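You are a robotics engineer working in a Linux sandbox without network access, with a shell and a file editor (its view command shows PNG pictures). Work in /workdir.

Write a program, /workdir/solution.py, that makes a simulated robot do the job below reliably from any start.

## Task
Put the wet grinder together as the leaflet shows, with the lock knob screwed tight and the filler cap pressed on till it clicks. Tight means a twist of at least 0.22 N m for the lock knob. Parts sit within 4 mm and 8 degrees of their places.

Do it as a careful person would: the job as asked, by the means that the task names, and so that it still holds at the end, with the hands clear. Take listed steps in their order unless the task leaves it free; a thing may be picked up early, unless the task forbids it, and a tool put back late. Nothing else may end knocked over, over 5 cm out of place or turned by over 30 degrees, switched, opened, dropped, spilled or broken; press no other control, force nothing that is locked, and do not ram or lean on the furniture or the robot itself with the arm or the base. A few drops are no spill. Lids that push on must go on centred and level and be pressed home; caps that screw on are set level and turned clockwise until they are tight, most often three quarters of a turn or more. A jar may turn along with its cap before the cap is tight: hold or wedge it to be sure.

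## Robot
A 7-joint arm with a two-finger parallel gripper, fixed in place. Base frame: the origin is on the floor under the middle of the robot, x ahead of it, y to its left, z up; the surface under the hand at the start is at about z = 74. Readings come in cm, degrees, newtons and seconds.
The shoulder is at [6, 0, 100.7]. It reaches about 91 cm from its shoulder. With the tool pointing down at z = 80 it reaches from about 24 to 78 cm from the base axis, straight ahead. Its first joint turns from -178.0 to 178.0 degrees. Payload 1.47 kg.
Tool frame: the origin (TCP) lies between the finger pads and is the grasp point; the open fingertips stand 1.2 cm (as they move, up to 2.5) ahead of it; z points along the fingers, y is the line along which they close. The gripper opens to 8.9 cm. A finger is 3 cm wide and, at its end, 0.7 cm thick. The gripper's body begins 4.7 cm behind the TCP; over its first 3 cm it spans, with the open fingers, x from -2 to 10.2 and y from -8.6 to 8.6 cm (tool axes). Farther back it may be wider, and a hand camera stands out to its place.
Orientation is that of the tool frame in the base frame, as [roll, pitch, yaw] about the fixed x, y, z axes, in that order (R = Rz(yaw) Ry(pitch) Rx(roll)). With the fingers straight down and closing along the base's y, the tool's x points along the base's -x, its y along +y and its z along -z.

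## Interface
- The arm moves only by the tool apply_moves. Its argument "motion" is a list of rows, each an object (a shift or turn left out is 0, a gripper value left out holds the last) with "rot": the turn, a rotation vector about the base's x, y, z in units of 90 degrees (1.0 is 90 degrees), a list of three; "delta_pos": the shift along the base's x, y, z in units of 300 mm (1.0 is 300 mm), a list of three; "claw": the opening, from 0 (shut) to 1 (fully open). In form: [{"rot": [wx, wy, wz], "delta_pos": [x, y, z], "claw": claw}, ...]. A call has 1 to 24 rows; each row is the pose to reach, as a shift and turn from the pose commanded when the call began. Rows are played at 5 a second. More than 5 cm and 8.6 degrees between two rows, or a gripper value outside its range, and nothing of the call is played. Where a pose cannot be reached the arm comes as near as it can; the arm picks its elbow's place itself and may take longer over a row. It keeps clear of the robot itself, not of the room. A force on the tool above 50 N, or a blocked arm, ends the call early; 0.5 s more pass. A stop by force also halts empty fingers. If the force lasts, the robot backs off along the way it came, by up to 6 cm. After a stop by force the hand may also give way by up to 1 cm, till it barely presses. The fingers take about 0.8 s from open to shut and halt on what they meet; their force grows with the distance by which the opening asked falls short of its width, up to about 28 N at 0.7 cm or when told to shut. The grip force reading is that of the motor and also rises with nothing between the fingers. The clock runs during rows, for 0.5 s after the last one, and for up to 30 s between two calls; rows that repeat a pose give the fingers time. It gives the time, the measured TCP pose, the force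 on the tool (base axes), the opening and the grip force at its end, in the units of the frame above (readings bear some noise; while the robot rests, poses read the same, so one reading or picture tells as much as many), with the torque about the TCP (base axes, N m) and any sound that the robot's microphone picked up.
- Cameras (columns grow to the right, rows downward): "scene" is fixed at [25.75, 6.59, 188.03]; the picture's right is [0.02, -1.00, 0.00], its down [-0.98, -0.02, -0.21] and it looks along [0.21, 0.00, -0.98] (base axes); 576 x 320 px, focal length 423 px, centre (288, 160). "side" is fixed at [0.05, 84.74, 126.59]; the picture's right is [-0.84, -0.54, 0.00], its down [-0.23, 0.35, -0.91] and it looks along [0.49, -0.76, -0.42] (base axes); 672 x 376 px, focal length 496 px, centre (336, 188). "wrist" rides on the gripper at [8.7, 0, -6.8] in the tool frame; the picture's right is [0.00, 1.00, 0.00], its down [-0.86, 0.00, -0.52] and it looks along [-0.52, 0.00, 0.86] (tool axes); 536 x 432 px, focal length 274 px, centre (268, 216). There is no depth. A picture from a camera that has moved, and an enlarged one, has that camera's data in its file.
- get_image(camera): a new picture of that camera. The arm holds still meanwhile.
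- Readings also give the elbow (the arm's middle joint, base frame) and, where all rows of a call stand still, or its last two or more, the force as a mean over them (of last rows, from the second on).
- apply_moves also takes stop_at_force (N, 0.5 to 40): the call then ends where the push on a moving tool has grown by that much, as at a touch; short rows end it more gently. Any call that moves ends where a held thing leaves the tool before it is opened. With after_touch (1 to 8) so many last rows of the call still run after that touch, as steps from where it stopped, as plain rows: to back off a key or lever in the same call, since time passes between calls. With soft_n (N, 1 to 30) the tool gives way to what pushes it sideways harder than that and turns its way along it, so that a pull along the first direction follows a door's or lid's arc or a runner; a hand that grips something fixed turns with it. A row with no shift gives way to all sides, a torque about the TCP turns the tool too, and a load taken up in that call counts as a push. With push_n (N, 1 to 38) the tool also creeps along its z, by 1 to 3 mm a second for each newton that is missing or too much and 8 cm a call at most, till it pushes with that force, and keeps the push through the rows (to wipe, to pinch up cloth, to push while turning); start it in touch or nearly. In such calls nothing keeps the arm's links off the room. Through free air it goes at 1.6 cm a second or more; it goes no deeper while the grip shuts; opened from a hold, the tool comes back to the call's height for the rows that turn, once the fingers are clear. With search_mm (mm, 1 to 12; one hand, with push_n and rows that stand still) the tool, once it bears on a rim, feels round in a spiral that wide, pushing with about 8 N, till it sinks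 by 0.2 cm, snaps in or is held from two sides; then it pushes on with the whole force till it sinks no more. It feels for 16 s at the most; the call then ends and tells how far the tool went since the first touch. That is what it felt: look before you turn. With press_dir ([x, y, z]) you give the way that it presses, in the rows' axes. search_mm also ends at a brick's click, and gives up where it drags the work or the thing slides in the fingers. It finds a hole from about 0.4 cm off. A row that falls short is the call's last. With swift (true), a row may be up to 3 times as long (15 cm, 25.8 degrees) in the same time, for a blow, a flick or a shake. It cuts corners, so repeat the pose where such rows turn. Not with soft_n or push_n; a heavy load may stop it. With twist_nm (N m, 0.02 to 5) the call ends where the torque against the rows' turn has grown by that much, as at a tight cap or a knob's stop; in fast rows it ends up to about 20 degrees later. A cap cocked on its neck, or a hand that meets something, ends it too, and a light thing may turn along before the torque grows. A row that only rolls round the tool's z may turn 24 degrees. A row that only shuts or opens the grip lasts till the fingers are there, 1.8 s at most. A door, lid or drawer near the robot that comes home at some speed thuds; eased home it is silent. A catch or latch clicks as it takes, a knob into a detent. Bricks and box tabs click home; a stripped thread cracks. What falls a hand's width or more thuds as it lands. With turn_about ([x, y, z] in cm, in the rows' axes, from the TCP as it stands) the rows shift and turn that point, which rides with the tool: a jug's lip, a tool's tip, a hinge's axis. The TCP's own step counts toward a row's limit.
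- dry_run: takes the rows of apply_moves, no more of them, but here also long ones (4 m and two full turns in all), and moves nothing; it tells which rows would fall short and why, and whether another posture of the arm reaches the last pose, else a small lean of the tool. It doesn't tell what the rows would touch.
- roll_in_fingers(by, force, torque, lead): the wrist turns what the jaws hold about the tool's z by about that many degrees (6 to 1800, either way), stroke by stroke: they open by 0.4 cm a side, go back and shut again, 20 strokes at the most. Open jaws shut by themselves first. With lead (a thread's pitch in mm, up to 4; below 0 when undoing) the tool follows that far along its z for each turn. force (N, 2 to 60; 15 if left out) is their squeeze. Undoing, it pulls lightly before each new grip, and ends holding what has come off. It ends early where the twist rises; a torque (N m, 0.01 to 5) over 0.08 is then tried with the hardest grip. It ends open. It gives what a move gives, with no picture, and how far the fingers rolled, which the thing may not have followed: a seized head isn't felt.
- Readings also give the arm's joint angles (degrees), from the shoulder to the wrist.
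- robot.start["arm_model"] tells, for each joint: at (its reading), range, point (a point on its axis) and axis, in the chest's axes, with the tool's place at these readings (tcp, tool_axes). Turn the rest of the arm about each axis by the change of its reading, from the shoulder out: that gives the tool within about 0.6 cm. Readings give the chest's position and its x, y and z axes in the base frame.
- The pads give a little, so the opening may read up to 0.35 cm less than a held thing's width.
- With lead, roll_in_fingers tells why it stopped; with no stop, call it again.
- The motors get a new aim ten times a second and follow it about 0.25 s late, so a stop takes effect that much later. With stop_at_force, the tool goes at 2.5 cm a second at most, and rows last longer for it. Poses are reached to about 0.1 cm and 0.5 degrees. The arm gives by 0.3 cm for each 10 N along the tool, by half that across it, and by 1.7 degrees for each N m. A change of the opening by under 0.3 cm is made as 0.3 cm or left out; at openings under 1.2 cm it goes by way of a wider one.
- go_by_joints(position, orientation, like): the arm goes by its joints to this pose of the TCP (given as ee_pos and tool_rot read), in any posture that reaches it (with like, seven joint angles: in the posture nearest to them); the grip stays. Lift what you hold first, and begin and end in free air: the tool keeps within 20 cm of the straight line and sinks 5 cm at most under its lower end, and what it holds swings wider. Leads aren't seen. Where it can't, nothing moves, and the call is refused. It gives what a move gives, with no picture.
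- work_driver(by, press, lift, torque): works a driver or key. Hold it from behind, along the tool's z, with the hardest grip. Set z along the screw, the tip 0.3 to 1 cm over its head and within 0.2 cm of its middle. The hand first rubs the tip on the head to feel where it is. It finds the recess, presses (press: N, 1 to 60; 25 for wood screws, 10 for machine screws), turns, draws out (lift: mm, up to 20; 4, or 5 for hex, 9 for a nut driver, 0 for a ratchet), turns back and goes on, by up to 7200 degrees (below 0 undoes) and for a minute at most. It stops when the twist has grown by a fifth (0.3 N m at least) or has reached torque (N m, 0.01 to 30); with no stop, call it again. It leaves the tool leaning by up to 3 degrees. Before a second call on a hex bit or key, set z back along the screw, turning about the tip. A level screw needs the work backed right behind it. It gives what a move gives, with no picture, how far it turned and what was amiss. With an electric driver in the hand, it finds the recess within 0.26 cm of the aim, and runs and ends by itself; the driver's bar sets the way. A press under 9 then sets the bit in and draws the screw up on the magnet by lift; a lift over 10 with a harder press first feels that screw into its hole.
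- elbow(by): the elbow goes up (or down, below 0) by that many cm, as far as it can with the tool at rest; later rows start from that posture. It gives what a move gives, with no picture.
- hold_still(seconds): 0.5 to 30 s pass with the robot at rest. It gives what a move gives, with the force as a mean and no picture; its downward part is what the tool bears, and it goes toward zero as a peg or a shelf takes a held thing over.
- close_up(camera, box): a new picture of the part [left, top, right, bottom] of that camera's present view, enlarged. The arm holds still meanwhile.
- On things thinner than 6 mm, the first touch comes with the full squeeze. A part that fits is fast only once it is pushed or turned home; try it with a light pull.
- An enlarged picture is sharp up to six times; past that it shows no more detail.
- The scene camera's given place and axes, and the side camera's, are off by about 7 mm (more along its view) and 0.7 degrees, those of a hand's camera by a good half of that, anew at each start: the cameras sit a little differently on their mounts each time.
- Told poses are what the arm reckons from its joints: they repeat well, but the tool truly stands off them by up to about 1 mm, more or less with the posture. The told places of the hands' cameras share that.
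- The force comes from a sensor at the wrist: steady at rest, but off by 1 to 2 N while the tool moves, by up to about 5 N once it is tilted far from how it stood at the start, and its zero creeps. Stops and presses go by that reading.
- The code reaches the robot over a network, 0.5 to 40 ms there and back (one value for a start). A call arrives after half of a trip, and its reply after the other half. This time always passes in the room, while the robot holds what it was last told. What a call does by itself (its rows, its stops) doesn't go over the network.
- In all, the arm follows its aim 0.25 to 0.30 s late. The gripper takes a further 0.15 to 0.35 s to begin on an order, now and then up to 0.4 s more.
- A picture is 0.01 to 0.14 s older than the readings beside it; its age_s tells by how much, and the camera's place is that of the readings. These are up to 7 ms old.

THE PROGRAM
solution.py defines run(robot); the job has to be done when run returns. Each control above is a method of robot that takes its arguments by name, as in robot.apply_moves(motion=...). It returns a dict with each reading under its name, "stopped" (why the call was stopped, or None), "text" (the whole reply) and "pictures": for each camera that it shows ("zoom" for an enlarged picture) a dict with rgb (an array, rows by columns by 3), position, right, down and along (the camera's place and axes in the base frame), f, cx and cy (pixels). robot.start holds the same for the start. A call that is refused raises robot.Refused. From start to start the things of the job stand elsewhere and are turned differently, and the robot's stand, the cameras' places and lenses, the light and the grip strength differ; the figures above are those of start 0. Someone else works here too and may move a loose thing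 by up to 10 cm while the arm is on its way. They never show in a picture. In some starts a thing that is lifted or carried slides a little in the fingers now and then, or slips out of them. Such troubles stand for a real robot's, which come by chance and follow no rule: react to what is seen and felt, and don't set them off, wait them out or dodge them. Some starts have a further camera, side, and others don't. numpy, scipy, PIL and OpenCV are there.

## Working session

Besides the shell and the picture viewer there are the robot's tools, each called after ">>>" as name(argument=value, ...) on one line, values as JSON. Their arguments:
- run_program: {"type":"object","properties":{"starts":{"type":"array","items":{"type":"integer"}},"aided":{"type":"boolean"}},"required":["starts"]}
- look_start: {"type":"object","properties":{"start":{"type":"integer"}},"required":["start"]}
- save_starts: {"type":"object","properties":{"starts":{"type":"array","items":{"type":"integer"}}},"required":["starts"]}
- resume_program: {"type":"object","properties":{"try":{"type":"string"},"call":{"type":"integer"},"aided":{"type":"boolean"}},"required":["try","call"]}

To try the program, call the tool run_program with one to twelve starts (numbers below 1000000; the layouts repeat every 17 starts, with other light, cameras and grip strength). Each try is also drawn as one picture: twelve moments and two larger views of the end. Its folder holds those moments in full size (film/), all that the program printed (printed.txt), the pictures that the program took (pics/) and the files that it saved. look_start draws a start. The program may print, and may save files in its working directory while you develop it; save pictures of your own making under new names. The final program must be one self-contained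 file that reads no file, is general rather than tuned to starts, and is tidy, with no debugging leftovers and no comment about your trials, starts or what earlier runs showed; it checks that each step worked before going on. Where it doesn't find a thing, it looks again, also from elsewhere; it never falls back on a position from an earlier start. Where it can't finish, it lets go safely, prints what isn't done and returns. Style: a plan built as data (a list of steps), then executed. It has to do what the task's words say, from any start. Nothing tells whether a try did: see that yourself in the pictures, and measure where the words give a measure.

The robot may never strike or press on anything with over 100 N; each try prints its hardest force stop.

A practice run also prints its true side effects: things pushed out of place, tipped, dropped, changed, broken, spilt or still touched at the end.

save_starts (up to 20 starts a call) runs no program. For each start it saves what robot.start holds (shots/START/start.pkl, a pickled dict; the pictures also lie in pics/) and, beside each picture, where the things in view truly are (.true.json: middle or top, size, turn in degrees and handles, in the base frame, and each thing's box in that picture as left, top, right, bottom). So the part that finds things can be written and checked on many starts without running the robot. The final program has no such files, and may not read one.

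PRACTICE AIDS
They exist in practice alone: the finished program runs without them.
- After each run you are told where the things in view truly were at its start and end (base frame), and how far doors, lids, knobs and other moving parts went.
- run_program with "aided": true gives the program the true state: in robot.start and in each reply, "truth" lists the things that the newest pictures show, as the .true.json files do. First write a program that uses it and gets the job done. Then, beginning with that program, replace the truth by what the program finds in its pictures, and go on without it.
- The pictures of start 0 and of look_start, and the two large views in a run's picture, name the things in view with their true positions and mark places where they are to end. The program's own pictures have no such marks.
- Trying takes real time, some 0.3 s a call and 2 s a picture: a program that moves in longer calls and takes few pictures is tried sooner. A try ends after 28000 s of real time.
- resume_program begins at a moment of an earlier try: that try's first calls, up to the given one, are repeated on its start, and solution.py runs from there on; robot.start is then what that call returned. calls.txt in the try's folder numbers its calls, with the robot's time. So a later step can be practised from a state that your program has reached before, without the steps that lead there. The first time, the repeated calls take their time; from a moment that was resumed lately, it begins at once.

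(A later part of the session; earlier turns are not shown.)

```bash
cd /workdir; ls; ls dev; cat dev/geo.py; cat dev/vis0.py
```

```text
dev
pics
runs
shots
solution.py
start0
P0.pkl
cal0.py
geo.py
lay.py
leaf.png
leaf_a.png
leaf_b.png
lib0.py
lib1.py
lib2.py
m1.png
m1.py
m2.png
m2.py
m3.png
m3.py
m4.py
m5.py
mont.py
sheet.py
sheet.txt
sheet_scene.png
sheet_side.png
sheet_wrist.png
vis0.py
import numpy as np, cv2, pickle, glob, os
from scipy.spatial.transform import Rotation as Rot
from scipy.optimize import least_squares
np.set_printoptions(precision=3,suppress=True,linewidth=200)
def load(f):
    p=pickle.load(open(f,'rb')); p['name']=os.path.basename(f)[:-4]
    p['A']=np.array([p['right'],p['down'],p['along']]).T; u,s,vt=np.linalg.svd(p['A']); p['A']=u@vt
    p['img']=cv2.GaussianBlur(p['rgb'].astype(np.float32),(0,0),1.0); return p
def cam(p,he): return p['position']+p['A']@he[:3], p['A']@Rot.from_rotvec(np.radians(he[3:6])).as_matrix()
def proj(p,he,X):
    C,A=cam(p,he); q=(X-C)@A
    return np.stack([p['cx']-.5+p['f']*q[...,0]/q[...,2],p['cy']-.5+p['f']*q[...,1]/q[...,2]],-1)
def ray(p,he,uv):
    C,A=cam(p,he); d=A@np.array([(uv[0]+.5-p['cx'])/p['f'],(uv[1]+.5-p['cy'])/p['f'],1]); return C,d/np.linalg.norm(d)
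def circ(r,z,n=40,c=(0,0),a0=0,a1=360):
    a=np.radians(a0+(a1-a0)*(np.arange(n)+.5)/n)
    return np.c_[c[0]+r*np.cos(a),c[1]+r*np.sin(a),z+0*a,-np.sin(a),np.cos(a),0*a]
def line(a,b,n=6,m=.12):
    a=np.array(a,float);b=np.array(b,float);t=np.linspace(m,1-m,n)[:,None]
    return np.c_[a+(b-a)*t,np.tile((b-a)/np.linalg.norm(b-a),(n,1))]
def rect(hx,hy,z,c=(0,0),n=6,m=.15):
    P=[(c[0]+sx*hx,c[1]+sy*hy,z) for sx,sy in[(1,1),(-1,1),(-1,-1),(1,-1)]]
    return np.vstack([line(P[i],P[(i+1)%4],n,m) for i in range(4)])
def sil(a,b,r,C,n=6):
    a=np.array(a,float);b=np.array(b,float);ax=(b-a)/np.linalg.norm(b-a);d=C-a;d=d-(d@ax)*ax;D=np.linalg.norm(d);d/=D
    k=min(r/D,1); return np.vstack([line(a+o,b+o,n,.03) for o in [r*(k*d+s*np.sqrt(1-k*k)*np.cross(ax,d)) for s in(1,-1)]])
def place(M,x,y,z,yaw):
    R=Rot.from_euler('z',yaw,degrees=True).as_matrix(); return np.c_[M[:,:3]@R.T+[x,y,z],M[:,3:]@R.T]
def local(C,x,y,z,yaw): return Rot.from_euler('z',-yaw,degrees=True).apply(C-[x,y,z])
def edges(p,he,M,rng):
    uv=proj(p,he,M[:,:3]); t=proj(p,he,M[:,:3]+.01*M[:,3:])-uv; t/=np.linalg.norm(t,axis=1)[:,None]+1e-12
    n=np.c_[-t[:,1],t[:,0]]; s=np.arange(-rng-2,rng+2.01,.5)
    pr=0
    for k in(-3,-1.5,0,1.5,3):
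        q=(uv[:,None]+s[None,:,None]*n[:,None]+k*t[:,None]).astype(np.float32)
        pr=pr+cv2.remap(p['img'],q[...,0],q[...,1],cv2.INTER_LINEAR,borderMode=cv2.BORDER_REPLICATE)/5
    g=np.linalg.norm(pr[:,2:]-pr[:,:-2],axis=2); s=s[1:-1]
    pk=(g[:,1:-1]>=g[:,2:])&(g[:,1:-1]>g[:,:-2]); sc=np.where(pk,g[:,1:-1]*np.exp(-.5*(s[1:-1]/(.7*rng))**2),0)
    i=sc.argmax(1)+1; r=np.arange(len(i)); a,b,c=g[r,i-1],g[r,i],g[r,i+1]
    off=s[i]+.25*(a-c)/np.minimum(a-2*b+c,-1e-6); H,W=p['img'].shape[:2]
    ok=(sc.max(1)>2.5)&(uv[:,0]>4)&(uv[:,0]<W-5)&(uv[:,1]>4)&(uv[:,1]<H-5)
    return uv+off[:,None]*n,n,ok
def fit(P,free,obs,rngs,verbose=True,prior=None):
    """P dict; obs: list of (picture, fn(P,C)->M)"""
    def he(P): return np.array([P['h%d'%i] for i in range(6)])
    for rng in rngs:
        E=[edges(p,he(P),f(P,cam(p,he(P))[0]),rng) for p,f in obs]
        def res(x,split=False):
            Q=dict(P); Q.update(zip(free,x)); h=he(Q)
            r=[(((proj(p,h,f(Q,cam(p,h)[0])[:,:3])-e)*n).sum(1))*ok for (p,f),(e,n,ok) in zip(obs,E)]
            return r if split else np.concatenate(r+([[(Q[k]-v)*w for k,(v,w) in prior.items()]] if prior else []))
        s=least_squares(res,[P[k] for k in free],loss='cauchy',f_scale=max(1,rng/4),max_nfev=12,diff_step=None)
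        P.update(zip(free,s.x))
    if verbose: print('med res',[(p['name'],round(float(np.median(abs(r))),1)) for (p,f),r in zip(obs,res(s.x,True))])
    return P
def draw(P,obs,out,n=5,W=360):
    h=np.array([P['h%d'%i] for i in range(6)]); l=[]
    for p,f in obs:
        im=p['rgb'][:,:,::-1].copy(); s=W/im.shape[1]; im=cv2.resize(im,None,fx=s,fy=s,interpolation=cv2.INTER_AREA)
        for u,v in (proj(p,h,f(P,cam(p,h)[0])[:,:3])+.5)*s-.5:
            if abs(u)<5e3 and abs(v)<5e3: cv2.circle(im,(int(u*16),int(v*16)),14,(0,255,0),-1,cv2.LINE_AA,4)
        cv2.putText(im,p['name'],(3,14),0,0.5,(0,255,255),1); l.append(im)
    while len(l)%n: l.append(np.zeros_like(l[0]))
    cv2.imwrite(out,np.vstack([np.hstack(l[i:i+n]) for i in range(0,len(l),n)]))
def tri(ps,he,uvs):
    A=0;b=0
    for p,uv in zip(ps,uvs):
        C,d=ray(p,he,uv); M=np.eye(3)-np.outer(d,d); A=A+M;b=b+M@C
    return np.linalg.solve(A,b)
import os
from scipy.optimize import least_squares
def load(f):
    p=pickle.load(open(f,'rb')); p['name']=os.path.basename(f)[:-4]
    p['A']=np.array([p['right'],p['down'],p['along']]).T; u,s,vt=np.linalg.svd(p['A']); p['A']=u@vt
    p['img']=cv2.GaussianBlur(p['rgb'].astype(np.float32),(0,0),1.0); return p
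def cam(p,he): return p['position']+p['A']@he[:3], p['A']@Rot.from_rotvec(np.radians(he[3:6])).as_matrix()
def gproj(p,he,X):
    C,A=cam(p,he); q=(X-C)@A
    return np.stack([p['cx']-.5+p['f']*q[...,0]/q[...,2],p['cy']-.5+p['f']*q[...,1]/q[...,2]],-1)
def ray(p,he,uv):
    C,A=cam(p,he); d=A@np.array([(uv[0]+.5-p['cx'])/p['f'],(uv[1]+.5-p['cy'])/p['f'],1]); return C,d/np.linalg.norm(d)
def circ(r,z,n=40,c=(0,0),a0=0,a1=360):
    a=np.radians(a0+(a1-a0)*(np.arange(n)+.5)/n)
    return np.c_[c[0]+r*np.cos(a),c[1]+r*np.sin(a),z+0*a,-np.sin(a),np.cos(a),0*a]
def line(a,b,n=6,m=.12):
    a=np.array(a,float);b=np.array(b,float);t=np.linspace(m,1-m,n)[:,None]
    return np.c_[a+(b-a)*t,np.tile((b-a)/np.linalg.norm(b-a),(n,1))]
def rect(hx,hy,z,c=(0,0),n=6,m=.15):
    P=[(c[0]+sx*hx,c[1]+sy*hy,z) for sx,sy in[(1,1),(-1,1),(-1,-1),(1,-1)]]
    return np.vstack([line(P[i],P[(i+1)%4],n,m) for i in range(4)])
def sil(a,b,r,C,n=6):
    a=np.array(a,float);b=np.array(b,float);ax=(b-a)/np.linalg.norm(b-a);d=C-a;d=d-(d@ax)*ax;D=np.linalg.norm(d);d/=D
    k=min(r/D,1); return np.vstack([line(a+o,b+o,n,.03) for o in [r*(k*d+s*np.sqrt(1-k*k)*np.cross(ax,d)) for s in(1,-1)]])
def place(M,x,y,z,yaw):
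    R=Rot.from_euler('z',yaw,degrees=True).as_matrix(); return np.c_[M[:,:3]@R.T+[x,y,z],M[:,3:]@R.T]
def local(C,x,y,z,yaw): return Rot.from_euler('z',-yaw,degrees=True).apply(C-[x,y,z])
def edges(p,he,M,rng):
    uv=gproj(p,he,M[:,:3]); t=gproj(p,he,M[:,:3]+.01*M[:,3:])-uv; t/=np.linalg.norm(t,axis=1)[:,None]+1e-12
    n=np.c_[-t[:,1],t[:,0]]; s=np.arange(-rng-2,rng+2.01,.5)
    pr=0
    for k in(-3,-1.5,0,1.5,3):
        q=(uv[:,None]+s[None,:,None]*n[:,None]+k*t[:,None]).astype(np.float32)
        pr=pr+cv2.remap(p['img'],q[...,0],q[...,1],cv2.INTER_LINEAR,borderMode=cv2.BORDER_REPLICATE)/5
    g=np.linalg.norm(pr[:,2:]-pr[:,:-2],axis=2); s=s[1:-1]
    pk=(g[:,1:-1]>=g[:,2:])&(g[:,1:-1]>g[:,:-2]); sc=np.where(pk,g[:,1:-1]*np.exp(-.5*(s[1:-1]/(.7*rng))**2),0)
    i=sc.argmax(1)+1; r=np.arange(len(i)); a,b,c=g[r,i-1],g[r,i],g[r,i+1]
    off=s[i]+.25*(a-c)/np.minimum(a-2*b+c,-1e-6); H,W=p['img'].shape[:2]
    ok=(sc.max(1)>2.5)&(uv[:,0]>4)&(uv[:,0]<W-5)&(uv[:,1]>4)&(uv[:,1]<H-5)
    return uv+off[:,None]*n,n,ok
def fit(P,free,obs,rngs,verbose=True,prior=None):
    """P dict; obs: list of (picture, fn(P,C)->M)"""
    def he(P): return np.array([P['h%d'%i] for i in range(6)])
    for rng in rngs:
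        E=[edges(p,he(P),f(P,cam(p,he(P))[0]),rng) for p,f in obs]
        def res(x,split=False):
            Q=dict(P); Q.update(zip(free,x)); h=he(Q)
            r=[(((gproj(p,h,f(Q,cam(p,h)[0])[:,:3])-e)*n).sum(1))*ok for (p,f),(e,n,ok) in zip(obs,E)]
            return r if split else np.concatenate(r+([[(Q[k]-v)*w for k,(v,w) in prior.items()]] if prior else []))
        s=least_squares(res,[P[k] for k in free],loss='cauchy',f_scale=max(1,rng/4),max_nfev=12,diff_step=None)
        P.update(zip(free,s.x))
    if verbose: print('med res',[(p['name'],round(float(np.median(abs(r))),1)) for (p,f),r in zip(obs,res(s.x,True))])
    return P
def draw(P,obs,out,n=5,W=360):
    h=np.array([P['h%d'%i] for i in range(6)]); l=[]
    for p,f in obs:
        im=p['rgb'][:,:,::-1].copy(); s=W/im.shape[1]; im=cv2.resize(im,None,fx=s,fy=s,interpolation=cv2.INTER_AREA)
        for u,v in (gproj(p,h,f(P,cam(p,h)[0])[:,:3])+.5)*s-.5:
            if abs(u)<5e3 and abs(v)<5e3: cv2.circle(im,(int(u*16),int(v*16)),14,(0,255,0),-1,cv2.LINE_AA,4)
        cv2.putText(im,p['name'],(3,14),0,0.5,(0,255,255),1); l.append(im)
    while len(l)%n: l.append(np.zeros_like(l[0]))
    cv2.imwrite(out,np.vstack([np.hstack(l[i:i+n]) for i in range(0,len(l),n)]))
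def tri(ps,he,uvs):
    A=0;b=0
    for p,uv in zip(ps,uvs):
        C,d=ray(p,he,uv); M=np.eye(3)-np.outer(d,d); A=A+M;b=b+M@C
    return np.linalg.solve(A,b)

HE={'h0': 0.23003950574509702, 'h1': 0.03891426580897647, 'h2': -0.002205532570573639, 'h3': 0.4631680914915381, 'h4': -0.19325952685345563, 'h5': -0.339100192376813}
def fitpose(name,M,x,y,z,a,free,rngs=(20,12,8,4)):
    P=dict(HE,x=x,y=y,z=z,a=a); f=lambda P,C: place(M,P['x'],P['y'],P['z'],P['a'])
    fit(P,free,[(load(name+'.pkl'),f)],rngs); r=np.array([P[k] for k in 'xyza']); print(name,r); return r
HOLD=np.vstack([rect(1.636,1.636,0)]+[rect(.387,.387,-1.347,(s*3.6,0),3,.3) for s in(1,-1)])
```

```bash
cd /workdir; cat dev/lib2.py; cat solution.py | tail -80
```

```text
import numpy as np, cv2, pickle
from scipy.spatial.transform import Rotation as Rot
np.set_printoptions(precision=2,suppress=True,linewidth=200)
def rot_of(r): return Rot.from_euler('xyz', r, degrees=True)
def Rz(a): return Rot.from_euler('z',a,degrees=True)
def down(yaw, pitch=0.0):
    return Rz(yaw)*Rot.from_euler('y', -pitch, degrees=True)*Rot.from_euler('xyz',[180,0,180],degrees=True)
def wrap(a): return (a+180)%360-180
def heading(R):
    y=R.apply([0,1,0]); return np.degrees(np.arctan2(y[1],y[0]))-90
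def az(p): return np.degrees(np.arctan2(p[1],p[0]-6))
def tip(w): return np.sqrt(5.5**2-(w/2-0.9)**2)-3.0
Z=np.array([0,0,1.])
class Arm:
    def __init__(s, robot):
        s.r=robot; s.last=robot.start; s.claw=None
    @property
    def p(s): return np.array(s.last['ee_pos'],float)
    @property
    def R(s): return rot_of(s.last['tool_rot'])
    def home(s,p,R):
        j7=wrap(180+az(p)-heading(R))
        s.last=s.r.go_by_joints(position=list(map(float,p)),orientation=R.as_euler('xyz',degrees=True).tolist(),like=[float(az(p)),0,0,100,0,85,float(j7)])
    def path(s,p,R,step):
        h0=heading(s.R); h1=heading(R)
        j0=s.last['joint angles'][6]; j1=wrap(180+az(p)-h1)
        want=j0-j1+wrap(az(p)-az(s.p)); dh=wrap(h1-h0); dh+=360*np.round((want-dh)/360)
        t0=Rz(-h0)*s.R; t1=Rz(-h1)*R; w=(t1*t0.inv()).as_rotvec()
        n=max(1,int(np.ceil(max(np.linalg.norm(p-s.p)/step,(abs(dh)+np.degrees(np.linalg.norm(w)))/8.3))))
        return [(s.p+(p-s.p)*i/n,Rz(h0+dh*i/n)*Rot.from_rotvec(w*i/n)*t0) for i in range(1,n+1)]
    def rows(s,rows,**kw):
        s.last=s.r.apply_moves(motion=rows,**kw); return s.last
    def go(s,p=None,R=None,step=4.0,hold=1,**kw):
        p=s.p if p is None else np.array(p,float); R=s.R if R is None else R
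        poses=s.path(p,R,step); poses+=[poses[-1]]*hold
        p0,R0=s.p,s.R
        while poses:
            ch,poses=poses[:20],poses[20:]
            s.rows([dict(delta_pos=((q-p0)/30).tolist(),rot=((Q*R0.inv()).as_rotvec()/(np.pi/2)).tolist()) for q,Q in ch],**kw)
            if s.last['stopped']: break
            p0,R0=ch[-1]
        return s.last
    def exact(s,p,R):
        e=[]
        for i in range(5):
            s.go(p,R); e.append(np.linalg.norm(s.p-p))
            if e[-1]<0.025: break
        return e
    def grip(s,w):
        return s.rows([dict(claw=float(np.clip(w/8.89,0,1)))]*2)
    def say(s,tag):
        r=s.last; extra=[l for l in r['text'].split('\n') if not l.startswith(('time_s','ee_pos','tool_rot','force:','moment','width','grasp_f','joint','elbow','chest'))]
        print(tag,r['time_s'],r['ee_pos'],r['tool_rot'],'F',r['force'],'M',r['moment'],'w',r['width'],r['grasp_force'],'J7',r['joint angles'][6],r['stopped'],extra)
    def pic(s,name,cam='wrist',box=None):
        r=s.r.get_image(camera=cam) if box is None else s.r.close_up(camera=cam,box=[float(b) for b in box])
        p=dict(r['pictures']['zoom' if box is not None else cam])
        p['ee_pos']=s.last['ee_pos']; p['tool_rot']=s.last['tool_rot']; p['width']=s.last['width']
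        cv2.imwrite(name+'.png',p['rgb'][:,:,::-1])
        pickle.dump(p,open(name+'.pkl','wb'))
        return p
def proj(p,X):
    d=np.array(X,float)-p['position']; z=d@p['along']
    return np.array([p['cx']+p['f']*(d@p['right'])/z,p['cy']+p['f']*(d@p['down'])/z]),z
def zoom(a,p,name,X,r,cam='wrist'):
    H,W=p['rgb'].shape[:2]
    (u,v),z=proj(p,X); h=min(H/2,p['f']*r/z); w=h*W/H
    if z<0 or not(0<u<W and 0<v<H): return None
    u=np.clip(u,w,W-w); v=np.clip(v,h,H-h)
    return a.pic(name,cam,[max(0,u-w),max(0,v-h),min(W,u+w),min(H,v+h)])
SIDE=dict(position=np.array([0.05,84.74,126.59]),right=np.array([-0.8391,-0.5439,0.]),down=np.array([-0.2282,0.3521,-0.9077]),along=np.array([0.4937,-0.7617,-0.4196]),f=496.5,cx=336.,cy=188.,rgb=np.zeros((376,672,3)))
S=np.array([44.42,10.25,97.35]); G=3.0
def pick(a,name,top,h,pitch,w,depth,xo=0,gap=1.0,safe=103):
    top=np.array(top); R=down(h,pitch); p=top-depth*Z-R.apply([xo,0,tip(w)])
    a.go([a.p[0],a.p[1],max(safe,a.p[2])]); a.go([p[0],p[1],safe],R); a.grip(min(8.89,w+gap))
    a.go(p+3*Z,R); print(a.exact(p+(depth+.3)*Z,R)); a.go(p,R,step=.5,stop_at_force=6); a.say(name+' down')
    a.grip(0); a.say('shut'); rel=(a.R.inv().apply(top-a.p),a.R.inv())
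    a.go(a.p+2*Z,step=.5); a.go([a.p[0],a.p[1],safe],hold=4); a.say('up'); a.pic(name+'_hand')
    return rel
def over(a,rel,top,turn,dz=0):
    R=Rz(turn)*rel[1].inv(); return np.array(top)+dz*Z-R.apply(rel[0]),R
def put(a,name,rel,xy,ztop0,ztop1,turn,w,safe=106,force=5,side=True):
    p,R=over(a,rel,[xy[0],xy[1],ztop0],turn)
    a.go([a.p[0],a.p[1],max(safe,p[2]+1)]); a.go([p[0],p[1],a.p[2]],R); a.go(p+.7*Z,R); print(a.exact(p,R)); a.pic(name+'_over'); a.say(name+' over')
    a.go(p+(ztop1-ztop0)*Z,R,step=.5,stop_at_force=force); a.say(name+' in'); print('  top now',a.p+a.R.apply(rel[0]))
    a.pic(name+'_in'); zoom(a,SIDE,name+'_side',[44.4,10.2,93],11,'side')
    if w: a.grip(w); a.say('open'); a.go(a.p+1.5*Z,step=.5,stop_at_force=6); a.go([a.p[0],a.p[1],safe]); a.say('away')
def inspect(a,name,z=92,r=6):
    a.go([S[0]-6,S[1],105],down(180)); p=a.pic(name+'_w'); zoom(a,p,name+'_z',[S[0],S[1],z],r)
def exact(s,p,R):
    s.go(p+.25*Z,R); s.go(p,R); return np.round(s.p-p,2)
Arm.exact=exact
def at(r,a): return S[:2]+r*np.array([np.cos(np.radians(a+G)),np.sin(np.radians(a+G))])
    k=min(r/D,1); return np.vstack([line(a+o,b+o,n,.03) for o in [r*(k*d+s*np.sqrt(1-k*k)*np.cross(ax,d)) for s in(1,-1)]])
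def place(M,x,y,z,yaw):
    R=Rot.from_euler('z',yaw,degrees=True).as_matrix(); return np.c_[M[:,:3]@R.T+[x,y,z],M[:,3:]@R.T]
def local(C,x,y,z,yaw): return Rot.from_euler('z',-yaw,degrees=True).apply(C-[x,y,z])
def edges(p,he,M,rng):
    uv=gproj(p,he,M[:,:3]); t=gproj(p,he,M[:,:3]+.01*M[:,3:])-uv; t/=np.linalg.norm(t,axis=1)[:,None]+1e-12
    n=np.c_[-t[:,1],t[:,0]]; s=np.arange(-rng-2,rng+2.01,.5)
    pr=0
    for k in(-3,-1.5,0,1.5,3):
        q=(uv[:,None]+s[None,:,None]*n[:,None]+k*t[:,None]).astype(np.float32)
        pr=pr+cv2.remap(p['img'],q[...,0],q[...,1],cv2.INTER_LINEAR,borderMode=cv2.BORDER_REPLICATE)/5
    g=np.linalg.norm(pr[:,2:]-pr[:,:-2],axis=2); s=s[1:-1]
    pk=(g[:,1:-1]>=g[:,2:])&(g[:,1:-1]>g[:,:-2]); sc=np.where(pk,g[:,1:-1]*np.exp(-.5*(s[1:-1]/(.7*rng))**2),0)
    i=sc.argmax(1)+1; r=np.arange(len(i)); a,b,c=g[r,i-1],g[r,i],g[r,i+1]
    off=s[i]+.25*(a-c)/np.minimum(a-2*b+c,-1e-6); H,W=p['img'].shape[:2]
    ok=(sc.max(1)>2.5)&(uv[:,0]>4)&(uv[:,0]<W-5)&(uv[:,1]>4)&(uv[:,1]<H-5)
    return uv+off[:,None]*n,n,ok
def fit(P,free,obs,rngs,verbose=True,prior=None):
    """P dict; obs: list of (picture, fn(P,C)->M)"""
    def he(P): return np.array([P['h%d'%i] for i in range(6)])
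    for rng in rngs:
        E=[edges(p,he(P),f(P,cam(p,he(P))[0]),rng) for p,f in obs]
        def res(x,split=False):
            Q=dict(P); Q.update(zip(free,x)); h=he(Q)
            r=[(((gproj(p,h,f(Q,cam(p,h)[0])[:,:3])-e)*n).sum(1))*ok for (p,f),(e,n,ok) in zip(obs,E)]
            return r if split else np.concatenate(r+([[(Q[k]-v)*w for k,(v,w) in prior.items()]] if prior else []))
        s=least_squares(res,[P[k] for k in free],loss='cauchy',f_scale=max(1,rng/4),max_nfev=12,diff_step=None)
        P.update(zip(free,s.x))
    if verbose: print('med res',[(p['name'],round(float(np.median(abs(r))),1)) for (p,f),r in zip(obs,res(s.x,True))])
    return P
def draw(P,obs,out,n=5,W=360):
    h=np.array([P['h%d'%i] for i in range(6)]); l=[]
    for p,f in obs:
        im=p['rgb'][:,:,::-1].copy(); s=W/im.shape[1]; im=cv2.resize(im,None,fx=s,fy=s,interpolation=cv2.INTER_AREA)
        for u,v in (gproj(p,h,f(P,cam(p,h)[0])[:,:3])+.5)*s-.5:
            if abs(u)<5e3 and abs(v)<5e3: cv2.circle(im,(int(u*16),int(v*16)),14,(0,255,0),-1,cv2.LINE_AA,4)
        cv2.putText(im,p['name'],(3,14),0,0.5,(0,255,255),1); l.append(im)
    while len(l)%n: l.append(np.zeros_like(l[0]))
    cv2.imwrite(out,np.vstack([np.hstack(l[i:i+n]) for i in range(0,len(l),n)]))
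def tri(ps,he,uvs):
    A=0;b=0
    for p,uv in zip(ps,uvs):
        C,d=ray(p,he,uv); M=np.eye(3)-np.outer(d,d); A=A+M;b=b+M@C
    return np.linalg.solve(A,b)

HE={'h0': 0.23003950574509702, 'h1': 0.03891426580897647, 'h2': -0.002205532570573639, 'h3': 0.4631680914915381, 'h4': -0.19325952685345563, 'h5': -0.339100192376813}
def fitpose(name,M,x,y,z,a,free,rngs=(20,12,8,4)):
    P=dict(HE,x=x,y=y,z=z,a=a); f=lambda P,C: place(M,P['x'],P['y'],P['z'],P['a'])
    fit(P,free,[(load(name+'.pkl'),f)],rngs); r=np.array([P[k] for k in 'xyza']); print(name,r); return r
HOLD=np.vstack([rect(1.636,1.636,0)]+[rect(.387,.387,-1.347,(s*3.6,0),3,.3) for s in(1,-1)])
def drum(robot):
    for c in ('wrist','scene'):
        t=[x for x in robot.get_image(camera=c)['truth'] if x['name']=='grinder drum']
        if t: return t[0]
def smooth(a,f,n=24):
    p0,R0=a.p,a.R; t=np.arange(1,n+1)/n; t=t-np.sin(2*np.pi*t)/2/np.pi*0.0; t=3*t*t-2*t**3
    q0,Q0=f(0)
    return a.rows([dict(delta_pos=((q-q0)/30).tolist(),rot=((Q*Q0.inv()).as_rotvec()/(np.pi/2)).tolist()) for q,Q in map(f,t)])
def run(robot):
    a=Arm(robot)
    d=drum(robot); top=np.array(d['centre'][:2]+[82.45]); h=az(top)+180
    a.grip(4.2); a.home(top+[0,0,20],down(h,-27))
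    for tilt in (22,0):
        d=drum(robot); top=np.array(d['centre'][:2]+[82.45])
        R=down(h,-27); p=top-2.2*Z-R.apply([.8,0,.75])
        a.go(p+6*Z,R); a.go(p,R,step=.5,stop_at_force=6); a.grip(0); p=a.p
        c0=a.R.inv().apply(np.array(d['centre'])-a.p); ax=a.R.inv().apply(Z)
        def rep(tag):
            d=drum(robot); print(tag,round(-(a.R.inv().apply(np.array(d['centre'])-a.p)-c0)@ax,2),'t',d['tilt'],'F',a.last['force'][2],'w',a.last['width'],(a.last['stopped'] or '')[:25],end=' | ')
        print('\ngrip',a.last['grasp_force'],'tilt',tilt)
        y=R.apply([0,1,0]); piv=np.array([top[0],top[1],74])-10*y; u=np.cross(y,Z)
        def tl(t):
            Q=Rot.from_rotvec(u*np.radians(tilt*t)); return piv+Q.apply(p-piv),Q*R
        if tilt: smooth(a,tl); rep('tilted')
        q,Q=tl(1)
        for nm,v in (('up',7*Z),('side',10*y),('back',-10*y),('dn',-5*Z),('up',5*Z),('dn',-7*Z)):
            smooth(a,lambda t:(q+v*t,Q),24 if abs(v[2])>6 else 16); q=q+v; rep(nm)
            if a.last['width']<1: return
        if tilt: smooth(a,lambda t:tl(1-t))
        a.grip(4.2); a.go(a.p+8*Z)
```

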